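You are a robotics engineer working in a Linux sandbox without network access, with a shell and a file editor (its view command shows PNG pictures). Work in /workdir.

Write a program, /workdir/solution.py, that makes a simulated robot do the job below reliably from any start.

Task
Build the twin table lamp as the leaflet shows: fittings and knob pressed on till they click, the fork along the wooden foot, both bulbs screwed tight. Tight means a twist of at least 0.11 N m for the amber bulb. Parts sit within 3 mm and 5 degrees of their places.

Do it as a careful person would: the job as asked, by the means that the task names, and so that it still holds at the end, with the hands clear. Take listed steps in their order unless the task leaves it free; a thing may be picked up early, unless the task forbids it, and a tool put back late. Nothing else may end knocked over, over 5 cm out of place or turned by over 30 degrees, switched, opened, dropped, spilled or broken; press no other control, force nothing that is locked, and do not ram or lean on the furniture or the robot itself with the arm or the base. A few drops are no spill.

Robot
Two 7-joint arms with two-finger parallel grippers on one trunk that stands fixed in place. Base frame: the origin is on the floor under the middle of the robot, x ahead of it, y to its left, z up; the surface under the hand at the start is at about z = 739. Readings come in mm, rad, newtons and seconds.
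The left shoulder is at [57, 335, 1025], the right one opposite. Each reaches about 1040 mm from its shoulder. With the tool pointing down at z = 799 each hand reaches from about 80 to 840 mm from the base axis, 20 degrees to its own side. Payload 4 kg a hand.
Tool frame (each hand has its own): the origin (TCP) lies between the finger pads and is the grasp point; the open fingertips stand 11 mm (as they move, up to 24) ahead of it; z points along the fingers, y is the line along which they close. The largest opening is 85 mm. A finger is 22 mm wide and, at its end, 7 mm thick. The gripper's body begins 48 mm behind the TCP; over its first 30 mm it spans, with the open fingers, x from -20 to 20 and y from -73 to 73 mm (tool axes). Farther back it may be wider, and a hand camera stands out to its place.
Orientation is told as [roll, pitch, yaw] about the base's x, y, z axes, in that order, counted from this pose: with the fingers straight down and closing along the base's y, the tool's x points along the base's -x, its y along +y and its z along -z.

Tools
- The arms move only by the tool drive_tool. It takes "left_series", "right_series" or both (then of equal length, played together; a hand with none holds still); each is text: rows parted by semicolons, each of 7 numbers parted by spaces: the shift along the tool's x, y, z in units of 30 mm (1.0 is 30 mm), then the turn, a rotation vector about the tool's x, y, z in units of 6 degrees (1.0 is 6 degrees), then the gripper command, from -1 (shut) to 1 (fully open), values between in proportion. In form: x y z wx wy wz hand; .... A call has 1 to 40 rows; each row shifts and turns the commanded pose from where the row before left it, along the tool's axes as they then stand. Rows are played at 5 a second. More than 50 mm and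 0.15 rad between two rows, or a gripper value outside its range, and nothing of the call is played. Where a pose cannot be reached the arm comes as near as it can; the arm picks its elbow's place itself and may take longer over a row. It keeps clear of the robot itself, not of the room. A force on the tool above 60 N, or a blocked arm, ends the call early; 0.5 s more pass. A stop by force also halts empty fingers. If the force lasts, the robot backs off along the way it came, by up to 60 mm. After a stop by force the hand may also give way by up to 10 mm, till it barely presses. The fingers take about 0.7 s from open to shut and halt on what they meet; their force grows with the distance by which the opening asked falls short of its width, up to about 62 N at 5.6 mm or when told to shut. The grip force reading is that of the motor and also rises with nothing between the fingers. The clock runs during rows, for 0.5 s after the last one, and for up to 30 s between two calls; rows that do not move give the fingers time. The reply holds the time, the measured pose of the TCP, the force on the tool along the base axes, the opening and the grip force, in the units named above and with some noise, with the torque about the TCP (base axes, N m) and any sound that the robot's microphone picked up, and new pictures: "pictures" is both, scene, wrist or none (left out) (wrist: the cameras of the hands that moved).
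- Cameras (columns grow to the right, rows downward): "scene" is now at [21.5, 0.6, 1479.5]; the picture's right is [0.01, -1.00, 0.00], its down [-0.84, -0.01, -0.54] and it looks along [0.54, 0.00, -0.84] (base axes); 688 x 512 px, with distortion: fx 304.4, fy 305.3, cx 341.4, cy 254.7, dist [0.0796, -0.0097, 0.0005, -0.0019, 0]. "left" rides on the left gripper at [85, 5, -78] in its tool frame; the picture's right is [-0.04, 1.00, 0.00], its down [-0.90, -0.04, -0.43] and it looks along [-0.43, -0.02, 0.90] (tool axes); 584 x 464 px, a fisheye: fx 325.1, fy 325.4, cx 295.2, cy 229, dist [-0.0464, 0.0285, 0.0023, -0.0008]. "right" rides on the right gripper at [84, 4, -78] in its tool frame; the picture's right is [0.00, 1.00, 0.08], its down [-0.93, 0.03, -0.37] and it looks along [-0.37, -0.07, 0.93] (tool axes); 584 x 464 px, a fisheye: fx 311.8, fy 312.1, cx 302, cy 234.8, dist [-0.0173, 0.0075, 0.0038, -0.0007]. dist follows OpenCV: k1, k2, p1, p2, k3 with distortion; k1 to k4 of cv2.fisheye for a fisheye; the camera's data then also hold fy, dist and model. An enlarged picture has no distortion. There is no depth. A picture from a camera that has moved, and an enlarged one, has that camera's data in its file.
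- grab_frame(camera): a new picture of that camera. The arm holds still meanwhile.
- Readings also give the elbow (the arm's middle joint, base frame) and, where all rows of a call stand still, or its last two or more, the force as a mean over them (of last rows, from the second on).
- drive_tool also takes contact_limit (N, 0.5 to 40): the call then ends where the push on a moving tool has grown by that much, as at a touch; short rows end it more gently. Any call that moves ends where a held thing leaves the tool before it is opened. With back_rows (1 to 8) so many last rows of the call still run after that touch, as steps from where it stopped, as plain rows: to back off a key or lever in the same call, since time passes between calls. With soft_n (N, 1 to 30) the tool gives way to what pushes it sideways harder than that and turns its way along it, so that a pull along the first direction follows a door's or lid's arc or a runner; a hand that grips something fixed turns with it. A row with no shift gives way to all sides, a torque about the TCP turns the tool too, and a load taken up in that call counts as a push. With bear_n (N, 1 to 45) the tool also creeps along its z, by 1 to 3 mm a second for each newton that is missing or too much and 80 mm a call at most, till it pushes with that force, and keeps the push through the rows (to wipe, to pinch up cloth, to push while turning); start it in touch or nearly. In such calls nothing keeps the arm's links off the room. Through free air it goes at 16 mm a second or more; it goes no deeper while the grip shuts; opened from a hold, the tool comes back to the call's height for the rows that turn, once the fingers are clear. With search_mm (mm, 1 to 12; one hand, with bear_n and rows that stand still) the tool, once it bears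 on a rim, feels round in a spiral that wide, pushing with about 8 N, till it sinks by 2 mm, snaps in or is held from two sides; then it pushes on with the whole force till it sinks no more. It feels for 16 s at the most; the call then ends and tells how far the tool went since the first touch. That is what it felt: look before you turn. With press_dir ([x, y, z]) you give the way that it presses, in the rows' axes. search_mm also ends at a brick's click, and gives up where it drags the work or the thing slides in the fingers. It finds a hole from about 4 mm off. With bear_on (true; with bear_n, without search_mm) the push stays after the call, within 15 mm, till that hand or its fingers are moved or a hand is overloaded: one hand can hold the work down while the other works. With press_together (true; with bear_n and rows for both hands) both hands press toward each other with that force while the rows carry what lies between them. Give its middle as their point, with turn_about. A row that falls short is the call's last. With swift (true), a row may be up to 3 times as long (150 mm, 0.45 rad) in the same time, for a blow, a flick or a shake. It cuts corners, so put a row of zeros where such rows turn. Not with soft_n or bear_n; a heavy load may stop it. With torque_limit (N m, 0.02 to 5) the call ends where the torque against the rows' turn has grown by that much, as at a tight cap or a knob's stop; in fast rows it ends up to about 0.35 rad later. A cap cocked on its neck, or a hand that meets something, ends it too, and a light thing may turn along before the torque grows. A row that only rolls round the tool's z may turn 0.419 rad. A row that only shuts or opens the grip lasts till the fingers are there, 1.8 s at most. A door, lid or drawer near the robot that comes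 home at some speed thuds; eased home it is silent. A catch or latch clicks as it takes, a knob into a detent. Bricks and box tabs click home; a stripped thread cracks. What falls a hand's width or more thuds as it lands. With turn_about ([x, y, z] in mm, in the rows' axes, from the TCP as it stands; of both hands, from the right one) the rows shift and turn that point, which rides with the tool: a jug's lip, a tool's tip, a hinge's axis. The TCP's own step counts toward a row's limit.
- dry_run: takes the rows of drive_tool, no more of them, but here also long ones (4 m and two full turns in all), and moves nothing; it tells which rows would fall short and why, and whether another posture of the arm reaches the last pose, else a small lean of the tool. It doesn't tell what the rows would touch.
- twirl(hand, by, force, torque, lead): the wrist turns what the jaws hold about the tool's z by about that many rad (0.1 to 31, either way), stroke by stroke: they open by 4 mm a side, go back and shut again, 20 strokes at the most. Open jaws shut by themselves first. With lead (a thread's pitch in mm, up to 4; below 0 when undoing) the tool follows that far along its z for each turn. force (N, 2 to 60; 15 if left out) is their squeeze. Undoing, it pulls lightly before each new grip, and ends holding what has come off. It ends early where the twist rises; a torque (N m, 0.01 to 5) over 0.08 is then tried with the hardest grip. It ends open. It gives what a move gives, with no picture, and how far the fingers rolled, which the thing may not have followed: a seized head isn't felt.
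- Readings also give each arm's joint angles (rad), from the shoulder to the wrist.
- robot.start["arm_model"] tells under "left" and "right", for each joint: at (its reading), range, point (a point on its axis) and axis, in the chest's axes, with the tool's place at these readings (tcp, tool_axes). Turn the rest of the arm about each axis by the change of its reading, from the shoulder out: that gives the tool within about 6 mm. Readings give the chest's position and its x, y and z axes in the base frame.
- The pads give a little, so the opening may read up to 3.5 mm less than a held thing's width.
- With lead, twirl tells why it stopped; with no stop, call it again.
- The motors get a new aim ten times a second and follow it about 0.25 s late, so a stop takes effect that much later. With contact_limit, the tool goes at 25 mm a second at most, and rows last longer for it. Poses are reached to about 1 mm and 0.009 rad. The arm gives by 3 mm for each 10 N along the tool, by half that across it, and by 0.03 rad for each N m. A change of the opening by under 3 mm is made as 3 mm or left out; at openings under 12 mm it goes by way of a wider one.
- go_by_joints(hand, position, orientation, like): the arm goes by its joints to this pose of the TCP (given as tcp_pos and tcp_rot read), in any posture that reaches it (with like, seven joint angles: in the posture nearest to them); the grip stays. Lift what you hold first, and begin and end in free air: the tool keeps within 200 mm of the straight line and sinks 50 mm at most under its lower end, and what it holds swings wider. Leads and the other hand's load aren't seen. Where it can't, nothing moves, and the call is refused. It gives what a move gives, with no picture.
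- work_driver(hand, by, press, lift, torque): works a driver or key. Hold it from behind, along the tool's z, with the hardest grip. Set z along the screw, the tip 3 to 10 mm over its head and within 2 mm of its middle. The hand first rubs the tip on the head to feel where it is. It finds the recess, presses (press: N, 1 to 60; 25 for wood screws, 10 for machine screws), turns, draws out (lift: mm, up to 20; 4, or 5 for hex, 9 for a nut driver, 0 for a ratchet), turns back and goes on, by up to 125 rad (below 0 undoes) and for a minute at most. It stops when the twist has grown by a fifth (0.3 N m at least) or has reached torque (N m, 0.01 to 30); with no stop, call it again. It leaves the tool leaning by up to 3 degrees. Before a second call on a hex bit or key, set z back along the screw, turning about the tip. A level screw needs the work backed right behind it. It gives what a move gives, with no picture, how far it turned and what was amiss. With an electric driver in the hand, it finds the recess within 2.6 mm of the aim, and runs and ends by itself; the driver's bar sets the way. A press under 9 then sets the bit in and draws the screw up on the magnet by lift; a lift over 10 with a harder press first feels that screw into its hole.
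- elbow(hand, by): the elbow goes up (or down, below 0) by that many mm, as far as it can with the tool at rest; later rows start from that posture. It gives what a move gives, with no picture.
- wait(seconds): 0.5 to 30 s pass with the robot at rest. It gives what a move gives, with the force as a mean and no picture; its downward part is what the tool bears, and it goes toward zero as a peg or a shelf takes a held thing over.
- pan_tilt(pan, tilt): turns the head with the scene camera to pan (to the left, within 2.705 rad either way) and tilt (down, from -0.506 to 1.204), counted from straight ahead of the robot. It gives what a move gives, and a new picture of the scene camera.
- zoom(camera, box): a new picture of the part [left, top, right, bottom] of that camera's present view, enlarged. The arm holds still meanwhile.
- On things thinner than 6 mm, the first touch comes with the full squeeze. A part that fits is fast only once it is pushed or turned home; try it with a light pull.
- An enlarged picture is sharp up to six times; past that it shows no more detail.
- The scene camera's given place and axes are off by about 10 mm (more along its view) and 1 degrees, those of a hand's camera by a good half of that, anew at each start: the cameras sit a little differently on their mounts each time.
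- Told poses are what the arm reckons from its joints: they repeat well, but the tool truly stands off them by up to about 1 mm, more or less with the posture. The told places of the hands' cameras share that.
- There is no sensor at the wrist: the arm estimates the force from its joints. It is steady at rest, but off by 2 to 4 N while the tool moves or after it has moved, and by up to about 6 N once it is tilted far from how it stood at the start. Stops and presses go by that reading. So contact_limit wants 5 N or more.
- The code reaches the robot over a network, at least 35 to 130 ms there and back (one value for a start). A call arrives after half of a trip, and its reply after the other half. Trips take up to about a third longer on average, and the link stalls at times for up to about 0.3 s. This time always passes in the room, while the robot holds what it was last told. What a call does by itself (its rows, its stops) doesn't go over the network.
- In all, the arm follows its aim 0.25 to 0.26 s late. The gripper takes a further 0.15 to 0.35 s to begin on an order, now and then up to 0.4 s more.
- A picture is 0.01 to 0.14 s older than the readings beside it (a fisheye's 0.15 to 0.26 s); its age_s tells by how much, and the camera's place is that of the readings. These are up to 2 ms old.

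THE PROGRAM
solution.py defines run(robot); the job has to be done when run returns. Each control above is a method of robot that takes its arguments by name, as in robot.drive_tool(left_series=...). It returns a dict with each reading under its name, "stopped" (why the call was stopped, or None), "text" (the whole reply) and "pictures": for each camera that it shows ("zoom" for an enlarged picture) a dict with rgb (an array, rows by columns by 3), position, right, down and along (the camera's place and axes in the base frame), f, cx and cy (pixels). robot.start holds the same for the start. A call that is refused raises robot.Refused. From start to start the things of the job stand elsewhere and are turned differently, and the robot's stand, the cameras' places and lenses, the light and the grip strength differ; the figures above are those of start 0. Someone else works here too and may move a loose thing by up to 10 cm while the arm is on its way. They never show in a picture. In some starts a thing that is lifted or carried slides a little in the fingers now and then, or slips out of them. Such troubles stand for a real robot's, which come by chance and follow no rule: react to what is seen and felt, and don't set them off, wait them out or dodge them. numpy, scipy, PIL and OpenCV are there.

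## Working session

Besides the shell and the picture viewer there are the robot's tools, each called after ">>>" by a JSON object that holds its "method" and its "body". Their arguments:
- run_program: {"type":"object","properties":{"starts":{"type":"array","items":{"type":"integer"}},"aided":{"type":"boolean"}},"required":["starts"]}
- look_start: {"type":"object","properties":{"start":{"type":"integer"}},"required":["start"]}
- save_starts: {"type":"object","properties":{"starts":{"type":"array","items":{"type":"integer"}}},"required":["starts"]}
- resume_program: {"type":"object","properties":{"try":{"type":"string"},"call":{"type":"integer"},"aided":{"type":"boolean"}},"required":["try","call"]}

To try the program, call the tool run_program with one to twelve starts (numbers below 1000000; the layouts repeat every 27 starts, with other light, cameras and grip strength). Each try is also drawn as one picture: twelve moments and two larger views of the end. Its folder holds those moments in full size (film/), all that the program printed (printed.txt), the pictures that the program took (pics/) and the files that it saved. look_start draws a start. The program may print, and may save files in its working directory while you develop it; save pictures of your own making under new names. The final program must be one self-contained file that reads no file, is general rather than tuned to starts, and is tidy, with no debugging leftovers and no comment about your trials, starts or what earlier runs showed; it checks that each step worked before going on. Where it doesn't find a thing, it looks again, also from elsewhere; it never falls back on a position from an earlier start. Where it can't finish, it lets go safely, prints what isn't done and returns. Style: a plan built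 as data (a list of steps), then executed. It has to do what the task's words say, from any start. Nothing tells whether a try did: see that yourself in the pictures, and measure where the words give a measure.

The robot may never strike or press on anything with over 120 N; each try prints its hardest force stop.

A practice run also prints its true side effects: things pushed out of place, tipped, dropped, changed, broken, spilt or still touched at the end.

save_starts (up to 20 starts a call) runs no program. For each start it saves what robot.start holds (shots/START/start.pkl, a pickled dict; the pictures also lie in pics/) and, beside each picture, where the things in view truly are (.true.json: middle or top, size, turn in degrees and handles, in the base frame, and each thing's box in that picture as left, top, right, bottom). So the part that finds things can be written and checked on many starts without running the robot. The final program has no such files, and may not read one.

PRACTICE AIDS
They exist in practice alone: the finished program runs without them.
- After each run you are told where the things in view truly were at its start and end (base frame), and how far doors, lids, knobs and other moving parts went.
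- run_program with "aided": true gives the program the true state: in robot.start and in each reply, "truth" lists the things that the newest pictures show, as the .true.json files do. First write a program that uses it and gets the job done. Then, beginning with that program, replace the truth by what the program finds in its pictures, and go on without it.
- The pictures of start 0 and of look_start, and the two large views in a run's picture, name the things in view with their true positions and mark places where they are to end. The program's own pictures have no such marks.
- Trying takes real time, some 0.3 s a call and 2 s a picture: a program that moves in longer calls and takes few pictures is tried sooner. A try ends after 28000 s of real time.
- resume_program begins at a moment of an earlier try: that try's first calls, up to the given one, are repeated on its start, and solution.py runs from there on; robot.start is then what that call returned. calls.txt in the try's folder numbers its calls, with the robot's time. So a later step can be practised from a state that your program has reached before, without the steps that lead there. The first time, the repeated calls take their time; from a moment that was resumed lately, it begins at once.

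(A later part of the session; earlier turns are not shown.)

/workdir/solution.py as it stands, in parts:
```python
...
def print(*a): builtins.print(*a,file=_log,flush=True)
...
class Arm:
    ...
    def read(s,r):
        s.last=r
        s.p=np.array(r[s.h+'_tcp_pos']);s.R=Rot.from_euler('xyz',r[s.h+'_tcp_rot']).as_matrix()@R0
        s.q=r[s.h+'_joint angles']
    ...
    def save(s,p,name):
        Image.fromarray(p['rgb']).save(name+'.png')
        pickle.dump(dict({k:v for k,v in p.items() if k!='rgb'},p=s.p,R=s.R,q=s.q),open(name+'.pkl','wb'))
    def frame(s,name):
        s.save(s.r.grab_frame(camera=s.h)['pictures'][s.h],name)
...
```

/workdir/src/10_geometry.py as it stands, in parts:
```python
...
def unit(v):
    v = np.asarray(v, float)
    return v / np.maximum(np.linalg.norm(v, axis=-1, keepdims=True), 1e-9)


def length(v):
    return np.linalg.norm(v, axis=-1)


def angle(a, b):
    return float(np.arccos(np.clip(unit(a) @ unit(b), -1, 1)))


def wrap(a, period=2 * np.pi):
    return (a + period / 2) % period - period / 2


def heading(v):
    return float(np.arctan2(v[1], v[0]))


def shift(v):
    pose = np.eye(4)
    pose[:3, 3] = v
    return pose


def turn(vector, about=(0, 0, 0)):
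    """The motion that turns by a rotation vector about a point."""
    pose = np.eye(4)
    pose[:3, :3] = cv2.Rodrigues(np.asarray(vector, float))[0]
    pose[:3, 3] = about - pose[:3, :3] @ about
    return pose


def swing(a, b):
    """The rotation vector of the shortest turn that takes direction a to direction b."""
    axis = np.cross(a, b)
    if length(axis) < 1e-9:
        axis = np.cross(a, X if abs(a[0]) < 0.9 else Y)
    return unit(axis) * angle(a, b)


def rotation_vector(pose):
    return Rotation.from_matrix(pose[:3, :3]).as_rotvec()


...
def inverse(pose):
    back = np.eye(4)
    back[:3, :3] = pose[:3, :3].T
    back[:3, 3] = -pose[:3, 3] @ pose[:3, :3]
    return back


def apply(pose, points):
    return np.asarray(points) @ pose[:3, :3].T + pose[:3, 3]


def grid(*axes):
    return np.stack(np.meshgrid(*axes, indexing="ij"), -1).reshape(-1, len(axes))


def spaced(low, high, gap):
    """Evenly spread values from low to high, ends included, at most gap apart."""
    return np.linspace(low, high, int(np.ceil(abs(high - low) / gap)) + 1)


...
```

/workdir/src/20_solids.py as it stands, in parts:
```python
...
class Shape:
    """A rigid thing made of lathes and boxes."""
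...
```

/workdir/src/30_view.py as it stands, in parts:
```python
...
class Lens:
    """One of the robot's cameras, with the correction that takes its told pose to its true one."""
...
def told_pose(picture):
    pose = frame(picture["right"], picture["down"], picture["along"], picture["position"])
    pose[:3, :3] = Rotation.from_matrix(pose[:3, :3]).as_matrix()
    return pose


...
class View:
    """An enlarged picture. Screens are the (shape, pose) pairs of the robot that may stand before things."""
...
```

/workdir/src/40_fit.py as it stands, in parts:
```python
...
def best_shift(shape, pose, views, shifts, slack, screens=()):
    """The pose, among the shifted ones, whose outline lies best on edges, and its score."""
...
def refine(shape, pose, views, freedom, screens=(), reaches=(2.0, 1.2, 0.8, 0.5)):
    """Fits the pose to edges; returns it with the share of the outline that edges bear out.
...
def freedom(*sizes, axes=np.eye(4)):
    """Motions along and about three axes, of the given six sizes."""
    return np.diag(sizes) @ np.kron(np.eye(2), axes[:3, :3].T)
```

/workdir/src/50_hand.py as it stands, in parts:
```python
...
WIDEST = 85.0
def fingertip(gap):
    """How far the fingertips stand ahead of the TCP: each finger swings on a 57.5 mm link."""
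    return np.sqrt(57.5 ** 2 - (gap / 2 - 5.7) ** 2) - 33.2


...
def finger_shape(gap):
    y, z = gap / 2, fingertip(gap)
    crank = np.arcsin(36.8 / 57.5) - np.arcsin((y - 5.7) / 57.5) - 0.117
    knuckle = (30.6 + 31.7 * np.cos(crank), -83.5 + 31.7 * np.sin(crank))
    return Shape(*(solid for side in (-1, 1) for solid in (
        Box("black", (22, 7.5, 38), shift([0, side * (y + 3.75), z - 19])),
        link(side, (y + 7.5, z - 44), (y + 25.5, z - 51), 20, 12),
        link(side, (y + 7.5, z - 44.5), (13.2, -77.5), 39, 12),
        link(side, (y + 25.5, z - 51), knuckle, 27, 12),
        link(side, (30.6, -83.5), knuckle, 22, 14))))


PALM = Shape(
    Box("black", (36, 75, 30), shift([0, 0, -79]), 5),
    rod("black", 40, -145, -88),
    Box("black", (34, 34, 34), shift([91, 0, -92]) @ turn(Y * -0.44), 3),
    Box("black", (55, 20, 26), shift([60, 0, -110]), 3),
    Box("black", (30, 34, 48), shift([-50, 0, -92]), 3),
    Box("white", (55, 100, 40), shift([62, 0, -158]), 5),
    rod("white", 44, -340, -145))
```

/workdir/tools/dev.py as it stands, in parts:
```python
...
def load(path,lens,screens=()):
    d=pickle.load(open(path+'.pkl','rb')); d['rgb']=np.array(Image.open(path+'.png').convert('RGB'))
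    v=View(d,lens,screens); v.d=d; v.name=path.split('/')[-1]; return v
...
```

View /tmp/m.png

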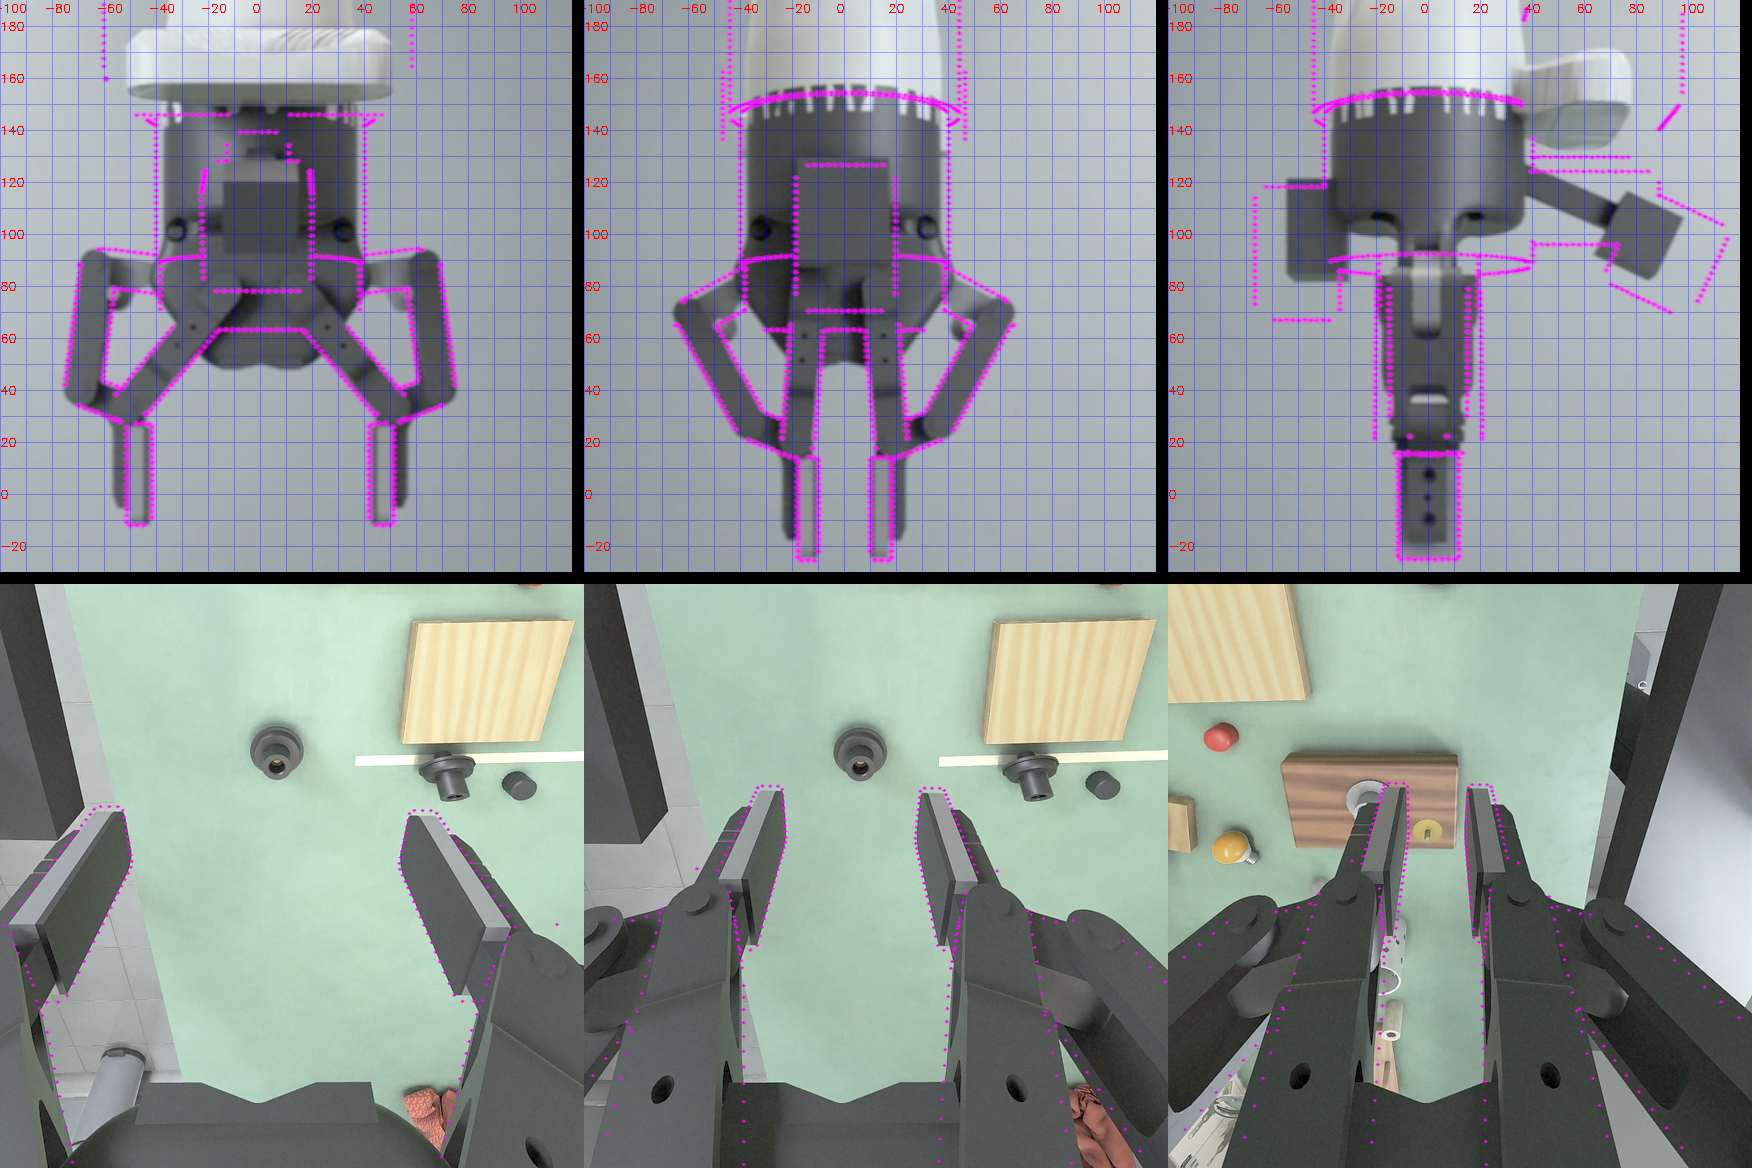

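```bash
cd /workdir; python3 - <<'E'
s=open('src/50_hand.py').read()
s=s.replace("""z - 19])),
""","""z - 19])),
        Box("black", (16, 8, 38), shift([0, side * (y + 10), z - 24]), 2),
""").replace("- 33.2","- 33.5")
s=s[:s.index('PALM =')]+'''PALM = Shape(
    Box("black", (30, 46, 30), shift([0, 0, -63]), 3),
    Box("black", (40, 76, 40), shift([0, 0, -85]), 5),
    rod("black", 39, -150, -98),
    Box("black", (36, 36, 36), shift([88, 0, -94]) @ turn(Y * -0.44), 3),
    Box("black", (50, 16, 26), shift([58, 0, -113]), 3),
    Box("black", (26, 36, 44), shift([-42, 0, -101]), 3),
    Box("white", (50, 96, 40), shift([58, 0, -153]), 5),
    rod("white", 44, -340, -150))


'''
open('src/50_hand.py','w').write(s)
E
cat > src/60_robot.py <<'E'
# ---------------------------------------------------------------- the robot

DOWN = np.diag([-1.0, 1.0, -1.0, 1.0])


class Trouble(Exception):
    """A step did not go as it should."""


def tool_pose(position, yaw, lean=(0, 0)):
    return shift(position) @ turn([lean[0], lean[1], 0]) @ turn(Z * yaw) @ DOWN


def zoom_box(picture, rays):
    """The box, in a camera's plain picture, that holds the rays (given in the camera's axes)."""
    matrix = np.array([[picture["f"], 0, picture["cx"]], [0, picture.get("fy", picture["f"]), picture["cy"]], [0, 0, 1]])
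    project = cv2.fisheye.projectPoints if picture.get("model") == "fisheye" else cv2.projectPoints
    bending = np.array(picture.get("dist", np.zeros(4)), float)
    pixels = project(np.array(rays, float)[:, None], np.zeros(3), np.zeros(3), matrix, bending)[0][:, 0]
    size = np.array(picture["rgb"].shape[1::-1])
    low = np.clip(pixels.min(0), 0, size - 40)
    return [round(float(v)) for v in (*low, *np.clip(pixels.max(0), low + 40, size))]


def cone(direction, spread):
    """Four rays that stand off a direction (in a camera's axes) by an angle."""
    direction = unit(direction)
    return [direction + sign * np.tan(spread) * unit(np.cross(direction, axis)) for axis in (X, Y) for sign in (-1, 1)]


class Arm:
    """One arm with its gripper and its camera."""

    def __init__(self, rig, hand):
        self.rig, self.hand, self.side = rig, hand, 1 if hand == "left" else -1
        start = rig.robot.start
        model = start["arm_model"][hand]
        shoulder, elbow, wrist = np.array(model["point"])[[1, 3, 5]]
        self.shoulder = np.array(start["chest position"]) + shoulder @ np.array(start["chest axes"])
        self.upper, self.fore, self.last = length(elbow - shoulder), length(wrist - elbow), length(model["tcp"] - wrist)
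        self.lens, self.plain = Lens(), start["pictures"][hand]
        self.told_mount = inverse(self.pose) @ told_pose(self.plain)
        self.asked_gap = WIDEST

    def reading(self, name):
        return np.array(self.rig.readings[f"{self.hand}_{name}"], float)

    @property
    def pose(self):
        axes = Rotation.from_euler("xyz", self.reading("tcp_rot")).as_matrix()
        return frame(*axes.T, self.reading("tcp_pos")) @ DOWN

    @property
    def position(self):
        return self.reading("tcp_pos")

    @property
    def gap(self):
        return float(self.reading("finger_gap"))

    @property
    def mount(self):
        """The camera's true pose in the tool frame."""
        return self.told_mount @ self.lens.fix

    def wrist(self, pose):
        return pose[:3, 3] - self.last * pose[:3, 2]

    def coordinates(self, pose):
        """Position, yaw and lean of a pose, with the yaw on the branch that the last joint can take."""
        lean = swing(-Z, pose[:3, 2])
        middle = heading(self.wrist(pose) - self.shoulder) + self.side * np.pi
        yaw = middle + wrap(heading(-(turn(-lean) @ pose)[:3, 0]) - middle)
        return np.array([*pose[:3, 3], yaw, *lean[:2]])

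    def line(self, start, end, step, swivel, eased=False):
        """Poses from start (left out) to end, at most step and swivel apart."""
        a, b = self.coordinates(start), self.coordinates(end)
        if length(rotation_vector(inverse(start) @ end)) < 0.1:
            b[3] = a[3] + wrap(b[3] - a[3])
        span = max(length((b - a)[:3]) / step, (abs(b - a)[3] + length((b - a)[4:])) / swivel, 1e-3)
        count = int(np.ceil(span)) + (2 if eased and span > 0.3 else 0)
        pace = np.minimum(np.minimum(np.arange(1, count + 1), np.arange(count, 0, -1)), 3 if eased else 1)
        return [tool_pose(c[:3], c[3], c[4:]) for c in a + np.outer(np.cumsum(pace) / pace.sum(), b - a)]

    def series(self, poses):
        """The rows that take the tool from where it is through the poses."""
        steps = [inverse(a) @ b for a, b in zip([self.pose, *poses], poses)]
        grip = np.clip(2 * self.asked_gap / WIDEST - 1, -1, 1)
        rows = [[*step[:3, 3] / 30, *np.degrees(rotation_vector(step)) / 6, grip] for step in steps]
        return {f"{self.hand}_series": "; ".join(" ".join(f"{v:.5f}" for v in row) for row in rows)}

    def drive(self, poses, **options):
        return self.rig.call("drive_tool", **self.series(poses), **options)

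    def go(self, *waypoints, step=40, **options):
        """Moves in straight lines through the waypoints; returns the last reply."""
        poses = [pose for a, b in zip([self.pose, *waypoints], waypoints) for pose in self.line(a, b, step, 0.125, True)]
        poses.append(poses[-1])
        for chunk in np.array_split(np.array(poses), (len(poses) + 39) // 40):
            reply = self.drive(list(chunk), **options)
            off = inverse(self.pose) @ chunk[-1]
            if reply["stopped"] or length(off[:3, 3]) > 8 or length(rotation_vector(off)) > 0.024:
                break
        return reply

    def settle(self, pose):
        """Takes out what a move has left over."""
        for _ in range(3):
            if length(self.position - pose[:3, 3]) < 0.6:
                break
            self.go(shift(pose[:3, 3] - self.position) @ self.pose)

    def open_to(self, gap):
        self.asked_gap = min(gap, WIDEST)
        return self.drive([self.pose] * 3)

    def look(self, point, radius):
        """An enlarged picture of a ball about the point."""
        direction = apply(inverse(self.pose @ self.mount), point)
        return self.picture(cone(direction, np.arctan(radius / length(direction))))

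    def picture(self, rays):
        reply = self.rig.call("zoom", camera=self.hand, box=zoom_box(self.plain, rays))
        return View(reply["pictures"]["zoom"], self.lens, [(finger_shape(round(self.gap)), self.pose)])


class Rig:
    """The robot, with its newest readings."""

    def __init__(self, robot):
        self.robot, self.readings = robot, dict(robot.start)
        self.arms = [Arm(self, "left"), Arm(self, "right")]

    def call(self, name, **arguments):
        try:
            reply = getattr(self.robot, name)(**arguments)
        except self.robot.Refused as refusal:
            raise Trouble(f"{name} was refused: {refusal}") from refusal
        self.readings.update(reply)
        return reply


E
cat > exp/dbg.py <<'E'
import pickle
from PIL import Image
np.set_printoptions(precision=1,suppress=True,linewidth=200)
_log=open('log.txt','w')
def log(*a): print(*a,file=_log,flush=True)
_call=Rig.call
_n=[0]
def call(self,name,**kw):
    _n[0]+=1
    r=_call(self,name,**kw)
    h='left' if 'left_series' in kw or kw.get('hand')=='left' or kw.get('camera')=='left' else 'right'
    extra=[l for l in r['text'].split('\n') if not re.match(r'(left_|right_|chest|head|time:|.*times; it has|(left|right) joints allow)',l)]
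    o={k:v for k,v in kw.items() if 'series' not in k}
    if name=='zoom':
        p=r['pictures']['zoom'];Image.fromarray(p['rgb']).save(f'v{_n[0]:03d}.png',compress_level=1)
        A=self.arms[h=='right']
        pickle.dump(dict({k:v for k,v in p.items() if k!='rgb'},camera=kw['camera'],tool=A.pose,gap=A.gap,fix=A.lens.fix),open(f'v{_n[0]:03d}.pkl','wb'))
    elif 'time' in r: log(f'  #{_n[0]}',name,h[0],o or '','t',r['time'],r[h+'_tcp_pos'],'F',r[h+'_ft_force'],'gap',r[h+'_finger_gap'],r[h+'_gripper_force'],r['stopped'] or '',extra or '')
    else: log(f'  #{_n[0]}',name,extra,{k:v for k,v in r.items() if k not in('text','pictures','truth')})
    return r
Rig.call=call
E
cat > exp/ph.py <<'E'
FIX4=shift([-0.83,2.7,1.41])@turn(np.array([0.15,0.14,0.17])/100)
def locate(A,shape,T,rad,fr=(5,5,.01,0,0,0),screens=(),rng=6,at=None):
    v=A.look(apply(T,shape.middle) if at is None else at,rad)
    T,s=best_shift(shape,T,[v],grid(spaced(-rng,rng,1),spaced(-rng,rng,1),[0]),.7,screens)
    T,s2=refine(shape,T,[v],freedom(*fr),screens,(1.2,.8,.5));log('locate',_n[0],T[:3,3],round(s,2),round(s2,2));return T
def inhand(A,shape,H,rad):
    T=A.pose@H;v=A.look(apply(T,shape.middle),rad)
    T,s=best_shift(shape,T,[v],grid(spaced(-4,4,.7),spaced(-2,2,.7),[0])@A.pose[:3,:3].T,.5)
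    T,s2=refine(shape,T,[v],freedom(2,2,1,.01,.05,.01,axes=A.pose),(),(1.2,.8,.5,.4));H2=inverse(A.pose)@T
    log('inhand',_n[0],H[:3,3],H2[:3,3],np.degrees(H[:3,2]),np.degrees(H2[:3,2]),round(s,2),round(s2,2));return H2
def pick(A,shape,T,yaw,tipz,width,lean=(0,0),up=90,op=16):
    c=T[:3,3]+Z*(tipz+8)
    def G(T): return tool_pose(T[:3,3]+Z*(tipz+8),yaw,lean)@shift([0,0,8-fingertip(width)])
    A.asked_gap=70
    g=shift(Z*up)@G(T);A.go(shift(Z*max(0,g[2,3]-A.position[2]))@A.pose,shift(Z*max(0,A.position[2]-g[2,3]))@g,g)
    T=locate(A,shape,T,shape.radius+10,(5,5,.01,0,0,.1 if shape is SHAPES['fork'] else 0))
    A.asked_gap=width+op;A.go(shift(Z*30)@G(T));A.go(G(T),contact_limit=8);A.settle(G(T))
    A.open_to(0);H=inverse(A.pose)@T;A.go(shift(Z*up)@G(T),step=20)
    return inhand(A,shape,H,shape.radius+8)
def bring(A,H,target,yaw,up):
    g=shift(Z*up)@shift(target)@turn(Z*yaw)@inverse(H)
    z=max(A.position[2],g[2,3]+25)
    A.go(shift(Z*(z-A.position[2]))@A.pose,shift(Z*(z-g[2,3]))@g,g,step=30)
def yaw_for(H,toolyaw):
    return toolyaw-heading(-inverse(H)[:3,0])
def push(A,H,seat,near):
    def rel(): log('   part-seat',(A.pose@H)[:3,3]-seat)
    g=shift(seat+Z*near-(A.pose@H)[:3,3])@A.pose;A.go(g);A.settle(g);rel()
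    A.go(shift(-Z*(near+3))@A.pose,step=2,contact_limit=6);rel()
    for f in (10,20,30,42):
        r=A.drive([A.pose]*6,bear_n=f,press_dir=[float(x) for x in -A.pose[2,:3]]);rel()
        if 'click' in r['text']: break
    A.rig.call('wait',seconds=.5);rel()
E
cat > exp/e4.py <<'E'
def run(robot):
    rig=Rig(robot);L,A=rig.arms;A.lens.fix=FIX4;S=SHAPES
    L.go(tool_pose([300,520,1100],1.5))
    rig.call('dry_run',**A.series([tool_pose([600,-200,900],0),tool_pose([600,-200,900],-2),tool_pose([900,0,900],-2),tool_pose([600,-200,900],0),tool_pose([600,-200,900],1.5)]))
    rig.call('dry_run',**A.series([tool_pose([600,-200,900],0)]))
    foot=shift([488.5,-75,741.7])@turn(Z*np.radians(-179.4))
    H=pick(A,S['knob'],shift([699,-366,741.7]),-.2,4,28)
    bring(A,H,apply(foot,[58,-28,34]),yaw_for(H,-.2),45)
    H=inhand(A,S['knob'],H,25);foot=locate(A,S['foot'],foot,50,(5,5,1,0,0,.02),[(S['knob'],A.pose@H)],at=apply(foot,[50,-20,34]))
    push(A,H,apply(foot,[58,-28,34]),18)
    A.open_to(45);A.go(shift(Z*80)@A.pose)
    locate(A,S['knob'],shift(apply(foot,[58,-28,35])),30,(1,1,5,0,0,0))
    H=pick(A,S['stem'],shift([569,69,741.7]),0,52,20)
    bring(A,H,apply(foot,[0,12,57]),yaw_for(H,0),25)
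    H=inhand(A,S['stem'],H,45);foot=locate(A,S['foot'],foot,60,(5,5,1,0,0,.02),[(S['stem'],A.pose@H)])
    push(A,H,apply(foot,[0,12,37]),25)
    stem=A.pose@H
    A.open_to(45);A.go(shift(Z*70)@A.pose)
    stem=locate(A,S['stem'],shift(apply(foot,[0,12,stem[2,3]-foot[2,3]])),45,(1,1,5,0,0,0),[(S['foot'],foot)])
    fk=shift([740,-33,761.7])@turn(Z*np.radians(-101))
    H=pick(A,S['fork'],fk,np.radians(-101),25,27.5,up=60)
    A.go(shift([-100,0,60])@A.pose)
    bring(A,H,apply(stem,[0,0,80]),heading(foot[:3,0]),25)
    H=inhand(A,S['fork'],H,70);stem=locate(A,S['stem'],stem,45,(5,5,.1,0,0,0),[(S['fork'],A.pose@H),(S['foot'],foot)])
    push(A,H,apply(stem,[0,0,60]),25)
    A.open_to(45);A.go(shift(Z*70)@A.pose)
    A.look(apply(stem,[0,0,80]),100)
E
cat src/*.py exp/dbg.py exp/ph.py exp/e4.py > solution.py
```

```text
(no output)
```

>>> {"method": "run_program", "body": {"starts": [4], "aided": true}}

```text
start 4: the program ran to its end; ended at 120 s after 76 calls; force stops 0; side effects: none; picture: runs/009_start4/film.png
truly, at the start (base frame, mm): wooden lamp foot middle [489.0, -75.0, 771.0], turned -179.0 degrees; drilled pipe shade middle [488.0, 148.0, 777.0], turned 102.0 degrees; drilled pipe shade middle [724.0, 201.0, 777.0], turned 35.0 degrees; black dimmer knob middle [699.0, -366.0, 751.0], turned 22.0 degrees; white stem pipe middle [569.0, 69.0, 782.0], turned -71.0 degrees; grey pipe fork middle [740.0, -33.0, 796.0], turned -101.0 degrees; red end cap middle [646.0, -144.0, 752.0], turned -77.0 degrees; black lamp holder middle [426.0, -325.0, 766.0], turned -156.0 degrees; amber bulb middle [655.0, 2.0, 757.0], turned 148.0 degrees; black lamp holder middle [607.0, -344.0, 767.0], turned -119.0 degrees; amber bulb middle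 [747.0, -161.0, 757.0], turned 62.0 degrees; blue gland nut middle [529.0, 265.0, 767.0], turned -106.0 degrees; opal bulb middle [632.0, 237.0, 775.0], turned -106.0 degrees; white cable gland middle [579.0, 252.0, 763.0], turned -106.0 degrees; drilled parts block middle [579.0, 252.0, 754.0], turned -106.0 degrees; four-hole block middle [621.0, -248.0, 752.0], turned -87.0 degrees
truly, at the end (base frame, mm): wooden lamp foot middle [489.0, -75.0, 771.0], turned -179.0 degrees; drilled pipe shade middle [488.0, 148.0, 777.0], turned 102.0 degrees; drilled pipe shade middle [724.0, 201.0, 777.0], turned 35.0 degrees; black dimmer knob middle [430.0, -48.0, 786.0], turned 22.0 degrees; white stem pipe middle [489.0, -87.0, 819.0], turned -71.0 degrees; grey pipe fork middle [681.0, -28.0, 796.0], turned -98.0 degrees; red end cap middle [646.0, -144.0, 752.0], turned -77.0 degrees; black lamp holder middle [426.0, -325.0, 766.0], turned -156.0 degrees; amber bulb middle [670.0, 29.0, 757.0], turned 55.0 degrees; black lamp holder middle [607.0, -344.0, 767.0], turned -119.0 degrees; amber bulb middle [745.0, -160.0, 757.0], turned 89.0 degrees; four-hole block middle [621.0, -248.0, 752.0], turned -87.0 degrees; peg block middle [681.0, -28.0, 762.0], turned -101.0 degrees; opal bulb middle [632.0, 237.0, 775.0], turned -106.0 degrees; white cable gland middle [579.0, 252.0, 763.0], turned -106.0 degrees; blue gland nut middle [529.0, 265.0, 767.0], turned -106.0 degrees
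```

```bash
cd /workdir; d=$(ls -d runs/*|tail -1); cut -c1-420 $d/log.txt | sed "s/drive_tool//; s/'press_dir': [^}]*//"
```

```text
  #1  l  t 3.8 [298.7, 520.5, 1100.1] F [-2.1, -0.3, -1.3] gap 85.3 0.1  
  #2 dry_run ['right hand would fall short: row 3, 4, 5 (row 3: joint 4 at its end (1 is at the shoulder); short by 194.0 mm and 0.0 rad; another posture of the arm reaches the last pose)'] {'stopped': None, 'right hand would fall short': 'row 3, 4, 5 (row 3: joint 4 at its end (1 is at the shoulder); short by 194.0 mm and 0.0 rad; another posture of the arm reaches the last pose)'}
  #3 dry_run ['every row is in reach'] {'stopped': None, 'every row is in reach': ''}
  #4  r  t 8.4 [699.3, -365.9, 858.4] F [-0.1, 0.8, 0.8] gap 70.5 0.1  
locate 5 [ 699.1 -365.3  741.7] 0.82 0.94
  #6  r  t 10.2 [699.3, -364.5, 799.7] F [0.4, -0.4, 1.0] gap 44.4 0.0  
  #7  r {'contact_limit': 8} t 12.2 [699.3, -365.5, 768.6] F [0.6, 0.3, 0.8] gap 44.4 0.0  
  #8  r  t 14.1 [699.3, -365.6, 768.9] F [1.0, 0.6, 1.3] gap 27.5 60.6  
  #9  r  t 16.3 [699.3, -366.0, 859.2] F [-1.2, 0.8, 0.0] gap 27.5 61.0  
inhand 10 [ 0.3  0.5 27.2] [ 0.1  0.2 27.1] [ -0.1  -0.4 -57.3] [  0.   -0.4 -57.3] 0.74 0.93
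  #11  r  t 21.6 [431.6, -46.4, 847.2] F [0.5, 1.3, 1.2] gap 27.5 60.5  
inhand 12 [ 0.1  0.2 27.1] [ 0.1 -0.3 27.1] [  0.   -0.4 -57.3] [  0.   -0.4 -57.3] 0.73 0.92
locate 13 [489.4 -75.1 741.7] 0.72 0.79
  #14  r  t 23.4 [431.1, -47.5, 820.1] F [0.3, 1.1, -0.3] gap 27.5 61.0  
  #15  r  t 24.4 [431.4, -47.8, 821.7] F [-0.1, 0.7, -0.5] gap 27.5 61.0  
  #16  r  t 25.4 [430.9, -46.6, 820.3] F [0.2, 0.5, 0.2] gap 27.5 60.7  
  #17  r  t 26.3 [431.1, -47.8, 821.5] F [1.1, -0.2, 0.1] gap 27.5 60.9  
   part-seat [-0.2 -0.5 18.7]
  #18  r {'contact_limit': 6} t 29.2 [430.7, -47.6, 804.8] F [-1.0, 0.1, 0.3] gap 27.5 60.8 stopped in row 12 (right hand): the force on the tool changed by as much as was asked; the commanded pose now lies on the row's line, as far along as the tool got ["stopped in row 12 (right hand): the force on the tool changed by as much as was asked; the commanded pose now lies on the row's line, as far along as the
   part-seat [-0.6 -0.3  2. ]
  #19  r {'bear_n': 10, } t 31.0 [430.7, -47.4, 804.6] F [-4.4, -2.3, 11.2] gap 27.5 61.2  
   part-seat [-0.6 -0.1  1.8]
  #20  r {'bear_n': 20, } t 32.9 [430.4, -47.2, 803.6] F [-5.0, -3.0, 19.4] gap 27.5 61.0  ['heard: snap']
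   part-seat [-0.9 -0.   0.8]
  #21  r {'bear_n': 30, } t 34.7 [430.3, -47.2, 803.6] F [-6.7, -5.3, 29.6] gap 27.5 60.7  
   part-seat [-0.9 -0.   0.8]
  #22  r {'bear_n': 42, } t 36.4 [430.8, -47.3, 801.4] F [-9.8, -8.4, 41.3] gap 27.5 60.9  
   part-seat [-0.3 -0.  -1.4]
  #23 wait r {'seconds': 0.5} t 37.5 [430.8, -47.3, 801.4] F [-9.8, -8.4, 41.4] gap 27.5 61.0  
   part-seat [-0.3 -0.  -1.4]
  #24  r  t 39.9 [430.7, -47.5, 801.4] F [0.7, 0.5, 0.7] gap 45.5 0.1  
  #25  r  t 41.5 [431.9, -47.5, 862.4] F [0.0, 0.4, 0.5] gap 45.5 0.1  
locate 26 [429.6 -47.3 777.1] 0.8 0.92
  #27  r  t 44.8 [568.3, 69.1, 907.7] F [-0.9, 0.2, -0.5] gap 70.5 0.1  
locate 28 [568.5  69.1 741.7] 0.81 0.86
  #29  r  t 46.5 [568.3, 69.8, 848.0] F [-0.1, 1.1, -0.1] gap 36.5 0.0  
  #30  r {'contact_limit': 8} t 48.5 [569.2, 69.1, 816.9] F [0.4, 0.3, 0.1] gap 36.5 0.1  
  #31  r  t 49.5 [568.3, 68.8, 818.4] F [0.5, -0.1, -0.5] gap 36.5 0.0  
  #32  r  t 50.4 [568.1, 68.8, 817.0] F [0.5, 0.1, -0.6] gap 36.5 0.1  
  #33  r  t 51.4 [568.8, 69.1, 817.4] F [-0.6, 0.6, -0.6] gap 36.5 0.1  
  #34  r  t 53.4 [568.8, 69.1, 817.6] F [-0.7, 0.3, 0.0] gap 19.7 61.3  
  #35  r  t 55.6 [568.7, 69.4, 908.1] F [0.6, 1.2, -1.2] gap 19.7 60.8  
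inhand 36 [ 0.  -0.3 75.9] [-0.3 -0.  75.9] [  0.2   0.2 -57.3] [  0.9   0.3 -57.3] 0.66 0.81
  #37  r  t 59.3 [490.9, -87.9, 899.0] F [0.0, 0.2, -0.6] gap 19.7 60.8  
inhand 38 [-0.3 -0.  75.9] [-0.6 -0.2 75.9] [  0.9   0.3 -57.3] [  1.    0.4 -57.3] 0.64 0.88
locate 39 [488.6 -75.1 741.8] 0.87 0.88
  #40  r  t 61.1 [488.6, -87.6, 879.7] F [-0.3, 1.8, 0.0] gap 19.7 60.5  
   part-seat [-0.5 -0.3 25. ]
  #41  r {'contact_limit': 6} t 65.0 [488.7, -87.2, 856.0] F [1.3, -0.1, 0.1] gap 19.7 60.8 stopped in row 17 (right hand): the force on the tool changed by as much as was asked; the commanded pose now lies on the row's line, as far along as the tool got ["stopped in row 17 (right hand): the force on the tool changed by as much as was asked; the commanded pose now lies on the row's line, as far along as the
   part-seat [-0.2  0.1  1.3]
  #42  r {'bear_n': 10, } t 66.8 [488.6, -86.8, 854.5] F [-2.1, 0.0, 9.7] gap 19.7 60.5  ['heard: snap']
   part-seat [-0.1  0.2 -0.2]
  #43  r {'bear_n': 20, } t 68.5 [488.6, -86.8, 854.5] F [-3.8, -2.2, 19.6] gap 19.7 60.8  
   part-seat [-0.1  0.1 -0.2]
  #44  r {'bear_n': 30, } t 70.3 [488.6, -86.7, 854.5] F [-5.9, -4.0, 29.2] gap 19.7 60.4  
   part-seat [-0.1  0.2 -0.2]
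  #45  r {'bear_n': 42, } t 72.0 [488.6, -86.7, 854.5] F [-8.3, -6.2, 40.8] gap 19.7 61.1  
   part-seat [ 0.1  0.2 -0.2]
  #46 wait r {'seconds': 0.5} t 73.1 [488.5, -86.7, 854.5] F [-8.4, -6.2, 40.5] gap 19.7 60.9  
   part-seat [-0.   0.2 -0.2]
  #47  r  t 75.7 [488.5, -86.8, 854.5] F [-0.1, 0.5, -0.7] gap 44.7 0.0  
  #48  r  t 77.2 [488.9, -87.2, 903.7] F [0.8, 0.1, -0.3] gap 44.7 0.1  
locate 49 [488.3 -87.1 778.1] 0.76 0.88
  #50  r  t 81.8 [710.4, -40.1, 903.1] F [-0.6, 0.3, -0.9] gap 69.9 0.0  ['right hand out of reach, approached as far as the arm can: row 16 (row 16: joint 4 at its end (1 is at the shoulder); short by 14.0 mm and 0.087 rad)']
locate 51 [740.1 -32.4 761.7] 0.71 0.85
  #52  r  t 83.1 [714.4, -39.5, 891.5] F [0.2, 0.5, -0.3] gap 44.1 0.1  ['right hand out of reach, approached as far as the arm can: row 2 (row 2: joint 4 at its end (1 is at the shoulder); short by 22.0 mm and 0.07 rad)']
  #53  r {'contact_limit': 8} t 85.5 [723.7, -36.8, 854.2] F [1.1, 0.5, -0.3] gap 44.1 0.2  ['right hand out of reach, approached as far as the arm can: row 3 (row 3: joint 4 at its end (1 is at the shoulder); short by 19.0 mm and 0.035 rad)']
  #54  r  t 86.9 [730.1, -35.9, 832.7] F [0.0, 1.1, 1.5] gap 44.1 0.2  ['right hand out of reach, approached as far as the arm can: row 3 (row 3: joint 4 at its end (1 is at the shoulder); short by 16.0 mm and 0.0 rad)']
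  #55  r  t 87.8 [736.0, -34.9, 830.2] F [0.4, -0.5, 9.0] gap 44.4 2.2  ['right hand out of reach, approached as far as the arm can: row 2 (row 2: joint 4 at its end (1 is at the shoulder); short by 8.0 mm and 0.0 rad)']
  #56  r  t 89.7 [739.8, -33.6, 819.7] F [5.1, -0.8, 18.2] gap 49.6 34.8  
  #57  r  t 90.8 [739.4, -33.9, 819.5] F [5.6, -0.1, 19.1] gap 49.6 49.3  
  #58  r  t 91.8 [738.6, -34.0, 819.6] F [5.9, -0.3, 12.9] gap 49.6 49.0  ['right hand out of reach, approached as far as the arm can: row 2 (row 2: joint 4 at its end (1 is at the shoulder); short by 12.0 mm and 0.017 rad)']
inhand 59 [ 0.  -1.6 57.8] [ 2.3 -3.5 57.8] [  1.5   2.1 -57.2] [  1.1   2.1 -57.2] 0.13 0.29
  #60  r  t 93.7 [647.8, -32.5, 861.2] F [0.9, 0.8, 0.0] gap 0.0 11.5 stopped in row 5 (right hand): the held thing left the tool; the commanded pose is now the measured one ['stopped in row 5 (right hand): the held thing left the tool; the commanded pose is now the measured one']
  #61  r  t 99.1 [484.8, -88.8, 940.8] F [-0.2, 0.6, 1.0] gap 0.0 48.0  
inhand 62 [ 2.3 -3.5 57.8] [ 5.4 -3.6 57.8] [  1.1   2.1 -57.2] [  1.6   2.1 -57.2] 0.1 0.31
locate 63 [482.3 -93.1 778.1] 0.0 0.0
  #64  r  t 100.8 [476.3, -95.6, 920.3] F [1.3, 0.8, 1.7] gap 0.0 47.6  
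  #65  r  t 101.8 [475.1, -95.9, 921.5] F [0.8, 1.1, 1.3] gap 0.0 48.3  
  #66  r  t 102.8 [476.2, -94.5, 920.1] F [0.7, 0.8, 1.1] gap 0.0 48.0  
  #67  r  t 103.7 [476.3, -95.7, 921.4] F [0.3, 0.5, -0.1] gap 0.0 48.2  
   part-seat [ 0.5 -0.3 25.6]
  #68  r {'contact_limit': 6} t 107.7 [476.0, -95.5, 892.9] F [-0.2, 0.8, -0.8] gap 0.0 48.2  
   part-seat [ 0.1 -0.1 -2.9]
  #69  r {'bear_n': 10, } t 109.4 [476.1, -95.5, 882.7] F [-1.5, -1.4, 10.1] gap 0.0 47.9  
   part-seat [  0.5  -0.1 -13.1]
  #70  r {'bear_n': 20, } t 111.2 [476.1, -95.6, 882.5] F [-3.9, -3.2, 19.4] gap 0.0 47.8  
   part-seat [  0.7  -0.  -13.3]
  #71  r {'bear_n': 30, } t 113.0 [476.2, -95.7, 882.4] F [-7.5, -5.6, 30.2] gap 0.0 48.1  
   part-seat [  1.1  -0.1 -13.3]
  #72  r {'bear_n': 42, } t 114.7 [476.2, -95.8, 882.3] F [-10.9, -7.8, 41.4] gap 0.0 48.2  
   part-seat [  1.4  -0.1 -13.4]
  #73 wait r {'seconds': 0.5} t 115.8 [476.3, -95.8, 882.3] F [-11.0, -7.8, 41.4] gap 0.0 47.9  
   part-seat [  1.5  -0.1 -13.4]
  #74  r  t 118.5 [477.1, -95.3, 882.4] F [0.7, 1.0, -0.6] gap 44.7 0.0  
  #75  r  t 120.0 [477.3, -95.7, 930.0] F [-0.3, 0.3, 0.0] gap 44.7 0.0  
```

```bash
cd /workdir; python3 - <<'E'
s=open('exp/ph.py').read()
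s=s.replace("'click' in","'heard' in").replace("A.rig.call('wait',seconds=.5);rel()","A.drive([A.pose]*6,bear_n=1,press_dir=[float(x) for x in -A.pose[2,:3]]);rel()")
open('exp/ph.py','w').write(s)
s=open('src/60_robot.py').read()
s=s.replace("""        for _ in range(3):
            if length(self.position - pose[:3, 3]) < 0.6:
                break
            self.go(shift(pose[:3, 3] - self.position) @ self.pose)""","""        for _ in range(2):
            off = pose[:3, 3] - self.position
            if length(off) > 1.2:
                self.go(shift(off - 0.4 * unit(off)) @ self.pose)""")
open('src/60_robot.py','w').write(s)
s=open('exp/dbg.py').read()
s=s.replace("chest|head|","chest|stopped in|head pan|").replace("if 'series' not in k","if 'series' not in k and k!='press_dir'").replace("r['stopped'] or ''","(r['stopped'] or '').split('; the comm')[0].replace('the force on the tool changed by as much as was asked','TOUCH')").replace("name,h[0]","name.replace('drive_tool',''),h[0]")
open('exp/dbg.py','w').write(s)
E
cat > exp/e5.py <<'E'
def run(robot):
    _n[0]=49
    d=pickle.load(open('/workdir/shots/4/start.pkl','rb'));now=dict(robot.start);robot.start=d
    rig=Rig(robot);L,A=rig.arms;A.lens.fix=FIX4;S=SHAPES;rig.call('wait',seconds=.5);A.asked_gap=45
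    foot=shift([488.5,-75,741.7])@turn(Z*np.radians(-179.4));stem=shift(apply(foot,[0,12,37]))
    fk=shift([740,-33,761.7])@turn(Z*np.radians(-101))
    H=pick(A,S['fork'],fk,np.radians(-11),50.5,20,up=60,lean=turn(Z*np.radians(-11))[:2,1]*-.3)
    bring(A,H,apply(stem,[0,0,80]),heading(foot[:3,0]),25)
    H=inhand(A,S['fork'],H,70);stem=locate(A,S['stem'],stem,45,(5,5,.1,0,0,0),[(S['fork'],A.pose@H),(S['foot'],foot)])
    push(A,H,apply(stem,[0,0,60]),25);fk=A.pose@H
    A.open_to(45);A.go(shift(Z*70)@A.pose)
    fk=locate(A,S['fork'],fk,90,(2,2,2,.02,.02,.05));log(np.degrees(rotation_vector(inverse(foot)@fk)))
    H=pick(A,S['cap'],shift([646,-144,741.7]),0,4,27)
    bring(A,H,apply(fk,[0,0,61]),yaw_for(H,0),25)
    H=inhand(A,S['cap'],H,25);fk=locate(A,S['fork'],fk,70,(2,2,.1,.0,.0,.05),[(S['cap'],A.pose@H)])
    push(A,H,apply(fk,[0,0,49]),17)
    A.open_to(45);A.go(shift(Z*70)@A.pose)
    H=pick(A,S['holder'],shift([426,-325,741.7]),-.5,28,28)
    bring(A,H,apply(fk,[62,0,68]),yaw_for(H,-1.57),25)
    H=inhand(A,S['holder'],H,40);fk=locate(A,S['fork'],fk,60,(2,2,.1,.0,.0,.05),[(S['holder'],A.pose@H)],at=apply(fk,[50,0,50]))
    push(A,H,apply(fk,[62,0,55]),18);ho=A.pose@H
    A.open_to(45);A.go(shift(Z*70)@A.pose)
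    ho=locate(A,S['holder'],ho,40,(2,2,2,.02,.02,0));log(np.degrees(ho[:3,2]))
    # bulb
    B=S['bulb'];ax=unit([.39,-.87,.32]);T=shift(np.array([655,2,757])-29*ax)@turn(swing(Z,ax))
    h=unit([ax[0],ax[1],0]);al=np.radians(30)
    def G(T): return tool_pose(apply(T,[0,0,40]),heading(T[:3,2]),np.cross(Z,unit(T[:3,2]*[1,1,0]))*al)@shift([0,0,-12])
    A.asked_gap=60;A.go(shift(Z*230)@G(T),shift(Z*90)@G(T))
    T=locate(A,B,T,45,(4,4,.5,0,0,.2));A.go(shift(Z*30)@G(T));A.go(G(T),contact_limit=8);A.open_to(28)
    H=inverse(A.pose)@T;A.go(shift(Z*90)@G(T),step=20);H=inhand(A,B,H,40)
    bring(A,H,apply(ho,[0,0,48]),yaw_for(H,-.5),25)
    H=inhand(A,B,H,40);ho=locate(A,S['holder'],ho,40,(2,2,.1,0,0,0),[(B,A.pose@H)])
    seat=apply(ho,[0,0,48])
    g=shift(seat+Z*5-(A.pose@H)[:3,3])@A.pose;A.go(g);A.settle(g)
    A.go(shift(-Z*22)@A.pose,step=1.5,contact_limit=5);log('tip-mouth',(A.pose@H)[:3,3]-seat)
    A.look(seat,40);T=A.pose@H
    A.open_to(60);A.look(seat,40);A.go(A.pose@shift([0,0,-50]))
    T=locate(A,B,T,45,(3,3,3,.1,.1,0),[(S['holder'],ho)]);log(np.degrees(T[:3,2]),T[:3,3]-seat)
E
cat src/*.py exp/dbg.py exp/ph.py exp/e5.py > solution.py
```

```text
(no output)
```

>>> {"method": "resume_program", "body": {"try": "009_start4", "call": 49}}

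```text
start 4: the program ran to its end; ended at 199 s after 74 calls; force stops 0; side effects: none; picture: runs/010_start4/film.png
truly, at the start (base frame, mm): wooden lamp foot middle [489.0, -75.0, 771.0], turned -179.0 degrees; drilled pipe shade middle [488.0, 148.0, 777.0], turned 102.0 degrees; drilled pipe shade middle [724.0, 201.0, 777.0], turned 35.0 degrees; black dimmer knob middle [699.0, -366.0, 751.0], turned 22.0 degrees; white stem pipe middle [569.0, 69.0, 782.0], turned -71.0 degrees; grey pipe fork middle [740.0, -33.0, 796.0], turned -101.0 degrees; red end cap middle [646.0, -144.0, 752.0], turned -77.0 degrees; black lamp holder middle [426.0, -325.0, 766.0], turned -156.0 degrees; amber bulb middle [655.0, 2.0, 757.0], turned 148.0 degrees; black lamp holder middle [607.0, -344.0, 767.0], turned -119.0 degrees; amber bulb middle [747.0, -161.0, 757.0], turned 62.0 degrees; blue gland nut middle [529.0, 265.0, 767.0], turned -106.0 degrees; opal bulb middle [632.0, 237.0, 775.0], turned -106.0 degrees; white cable gland middle [579.0, 252.0, 763.0], turned -106.0 degrees; drilled parts block middle [579.0, 252.0, 754.0], turned -106.0 degrees; four-hole block middle [621.0, -248.0, 752.0], turned -87.0 degrees
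truly, at the end (base frame, mm): wooden lamp foot middle [489.0, -75.0, 771.0], turned -179.0 degrees; drilled pipe shade middle [488.0, 148.0, 777.0], turned 102.0 degrees; drilled pipe shade middle [724.0, 201.0, 777.0], turned 35.0 degrees; black dimmer knob middle [430.0, -48.0, 786.0], turned 22.0 degrees; white stem pipe middle [489.0, -87.0, 819.0], turned -71.0 degrees; grey pipe fork middle [489.0, -87.0, 873.0], turned -177.0 degrees; red end cap middle [489.0, -87.0, 900.0], turned -76.0 degrees; black lamp holder middle [427.0, -90.0, 917.0], turned 143.0 degrees; amber bulb middle [378.0, -140.0, 757.0], turned 115.0 degrees; black lamp holder middle [607.0, -344.0, 767.0], turned -119.0 degrees; amber bulb middle [745.0, -160.0, 757.0], turned 89.0 degrees; four-hole block middle [621.0, -248.0, 752.0], turned -87.0 degrees; peg block middle [740.0, -33.0, 762.0], turned -101.0 degrees; cream lamp holder middle [483.0, 329.0, 762.0], turned -84.0 degrees
```

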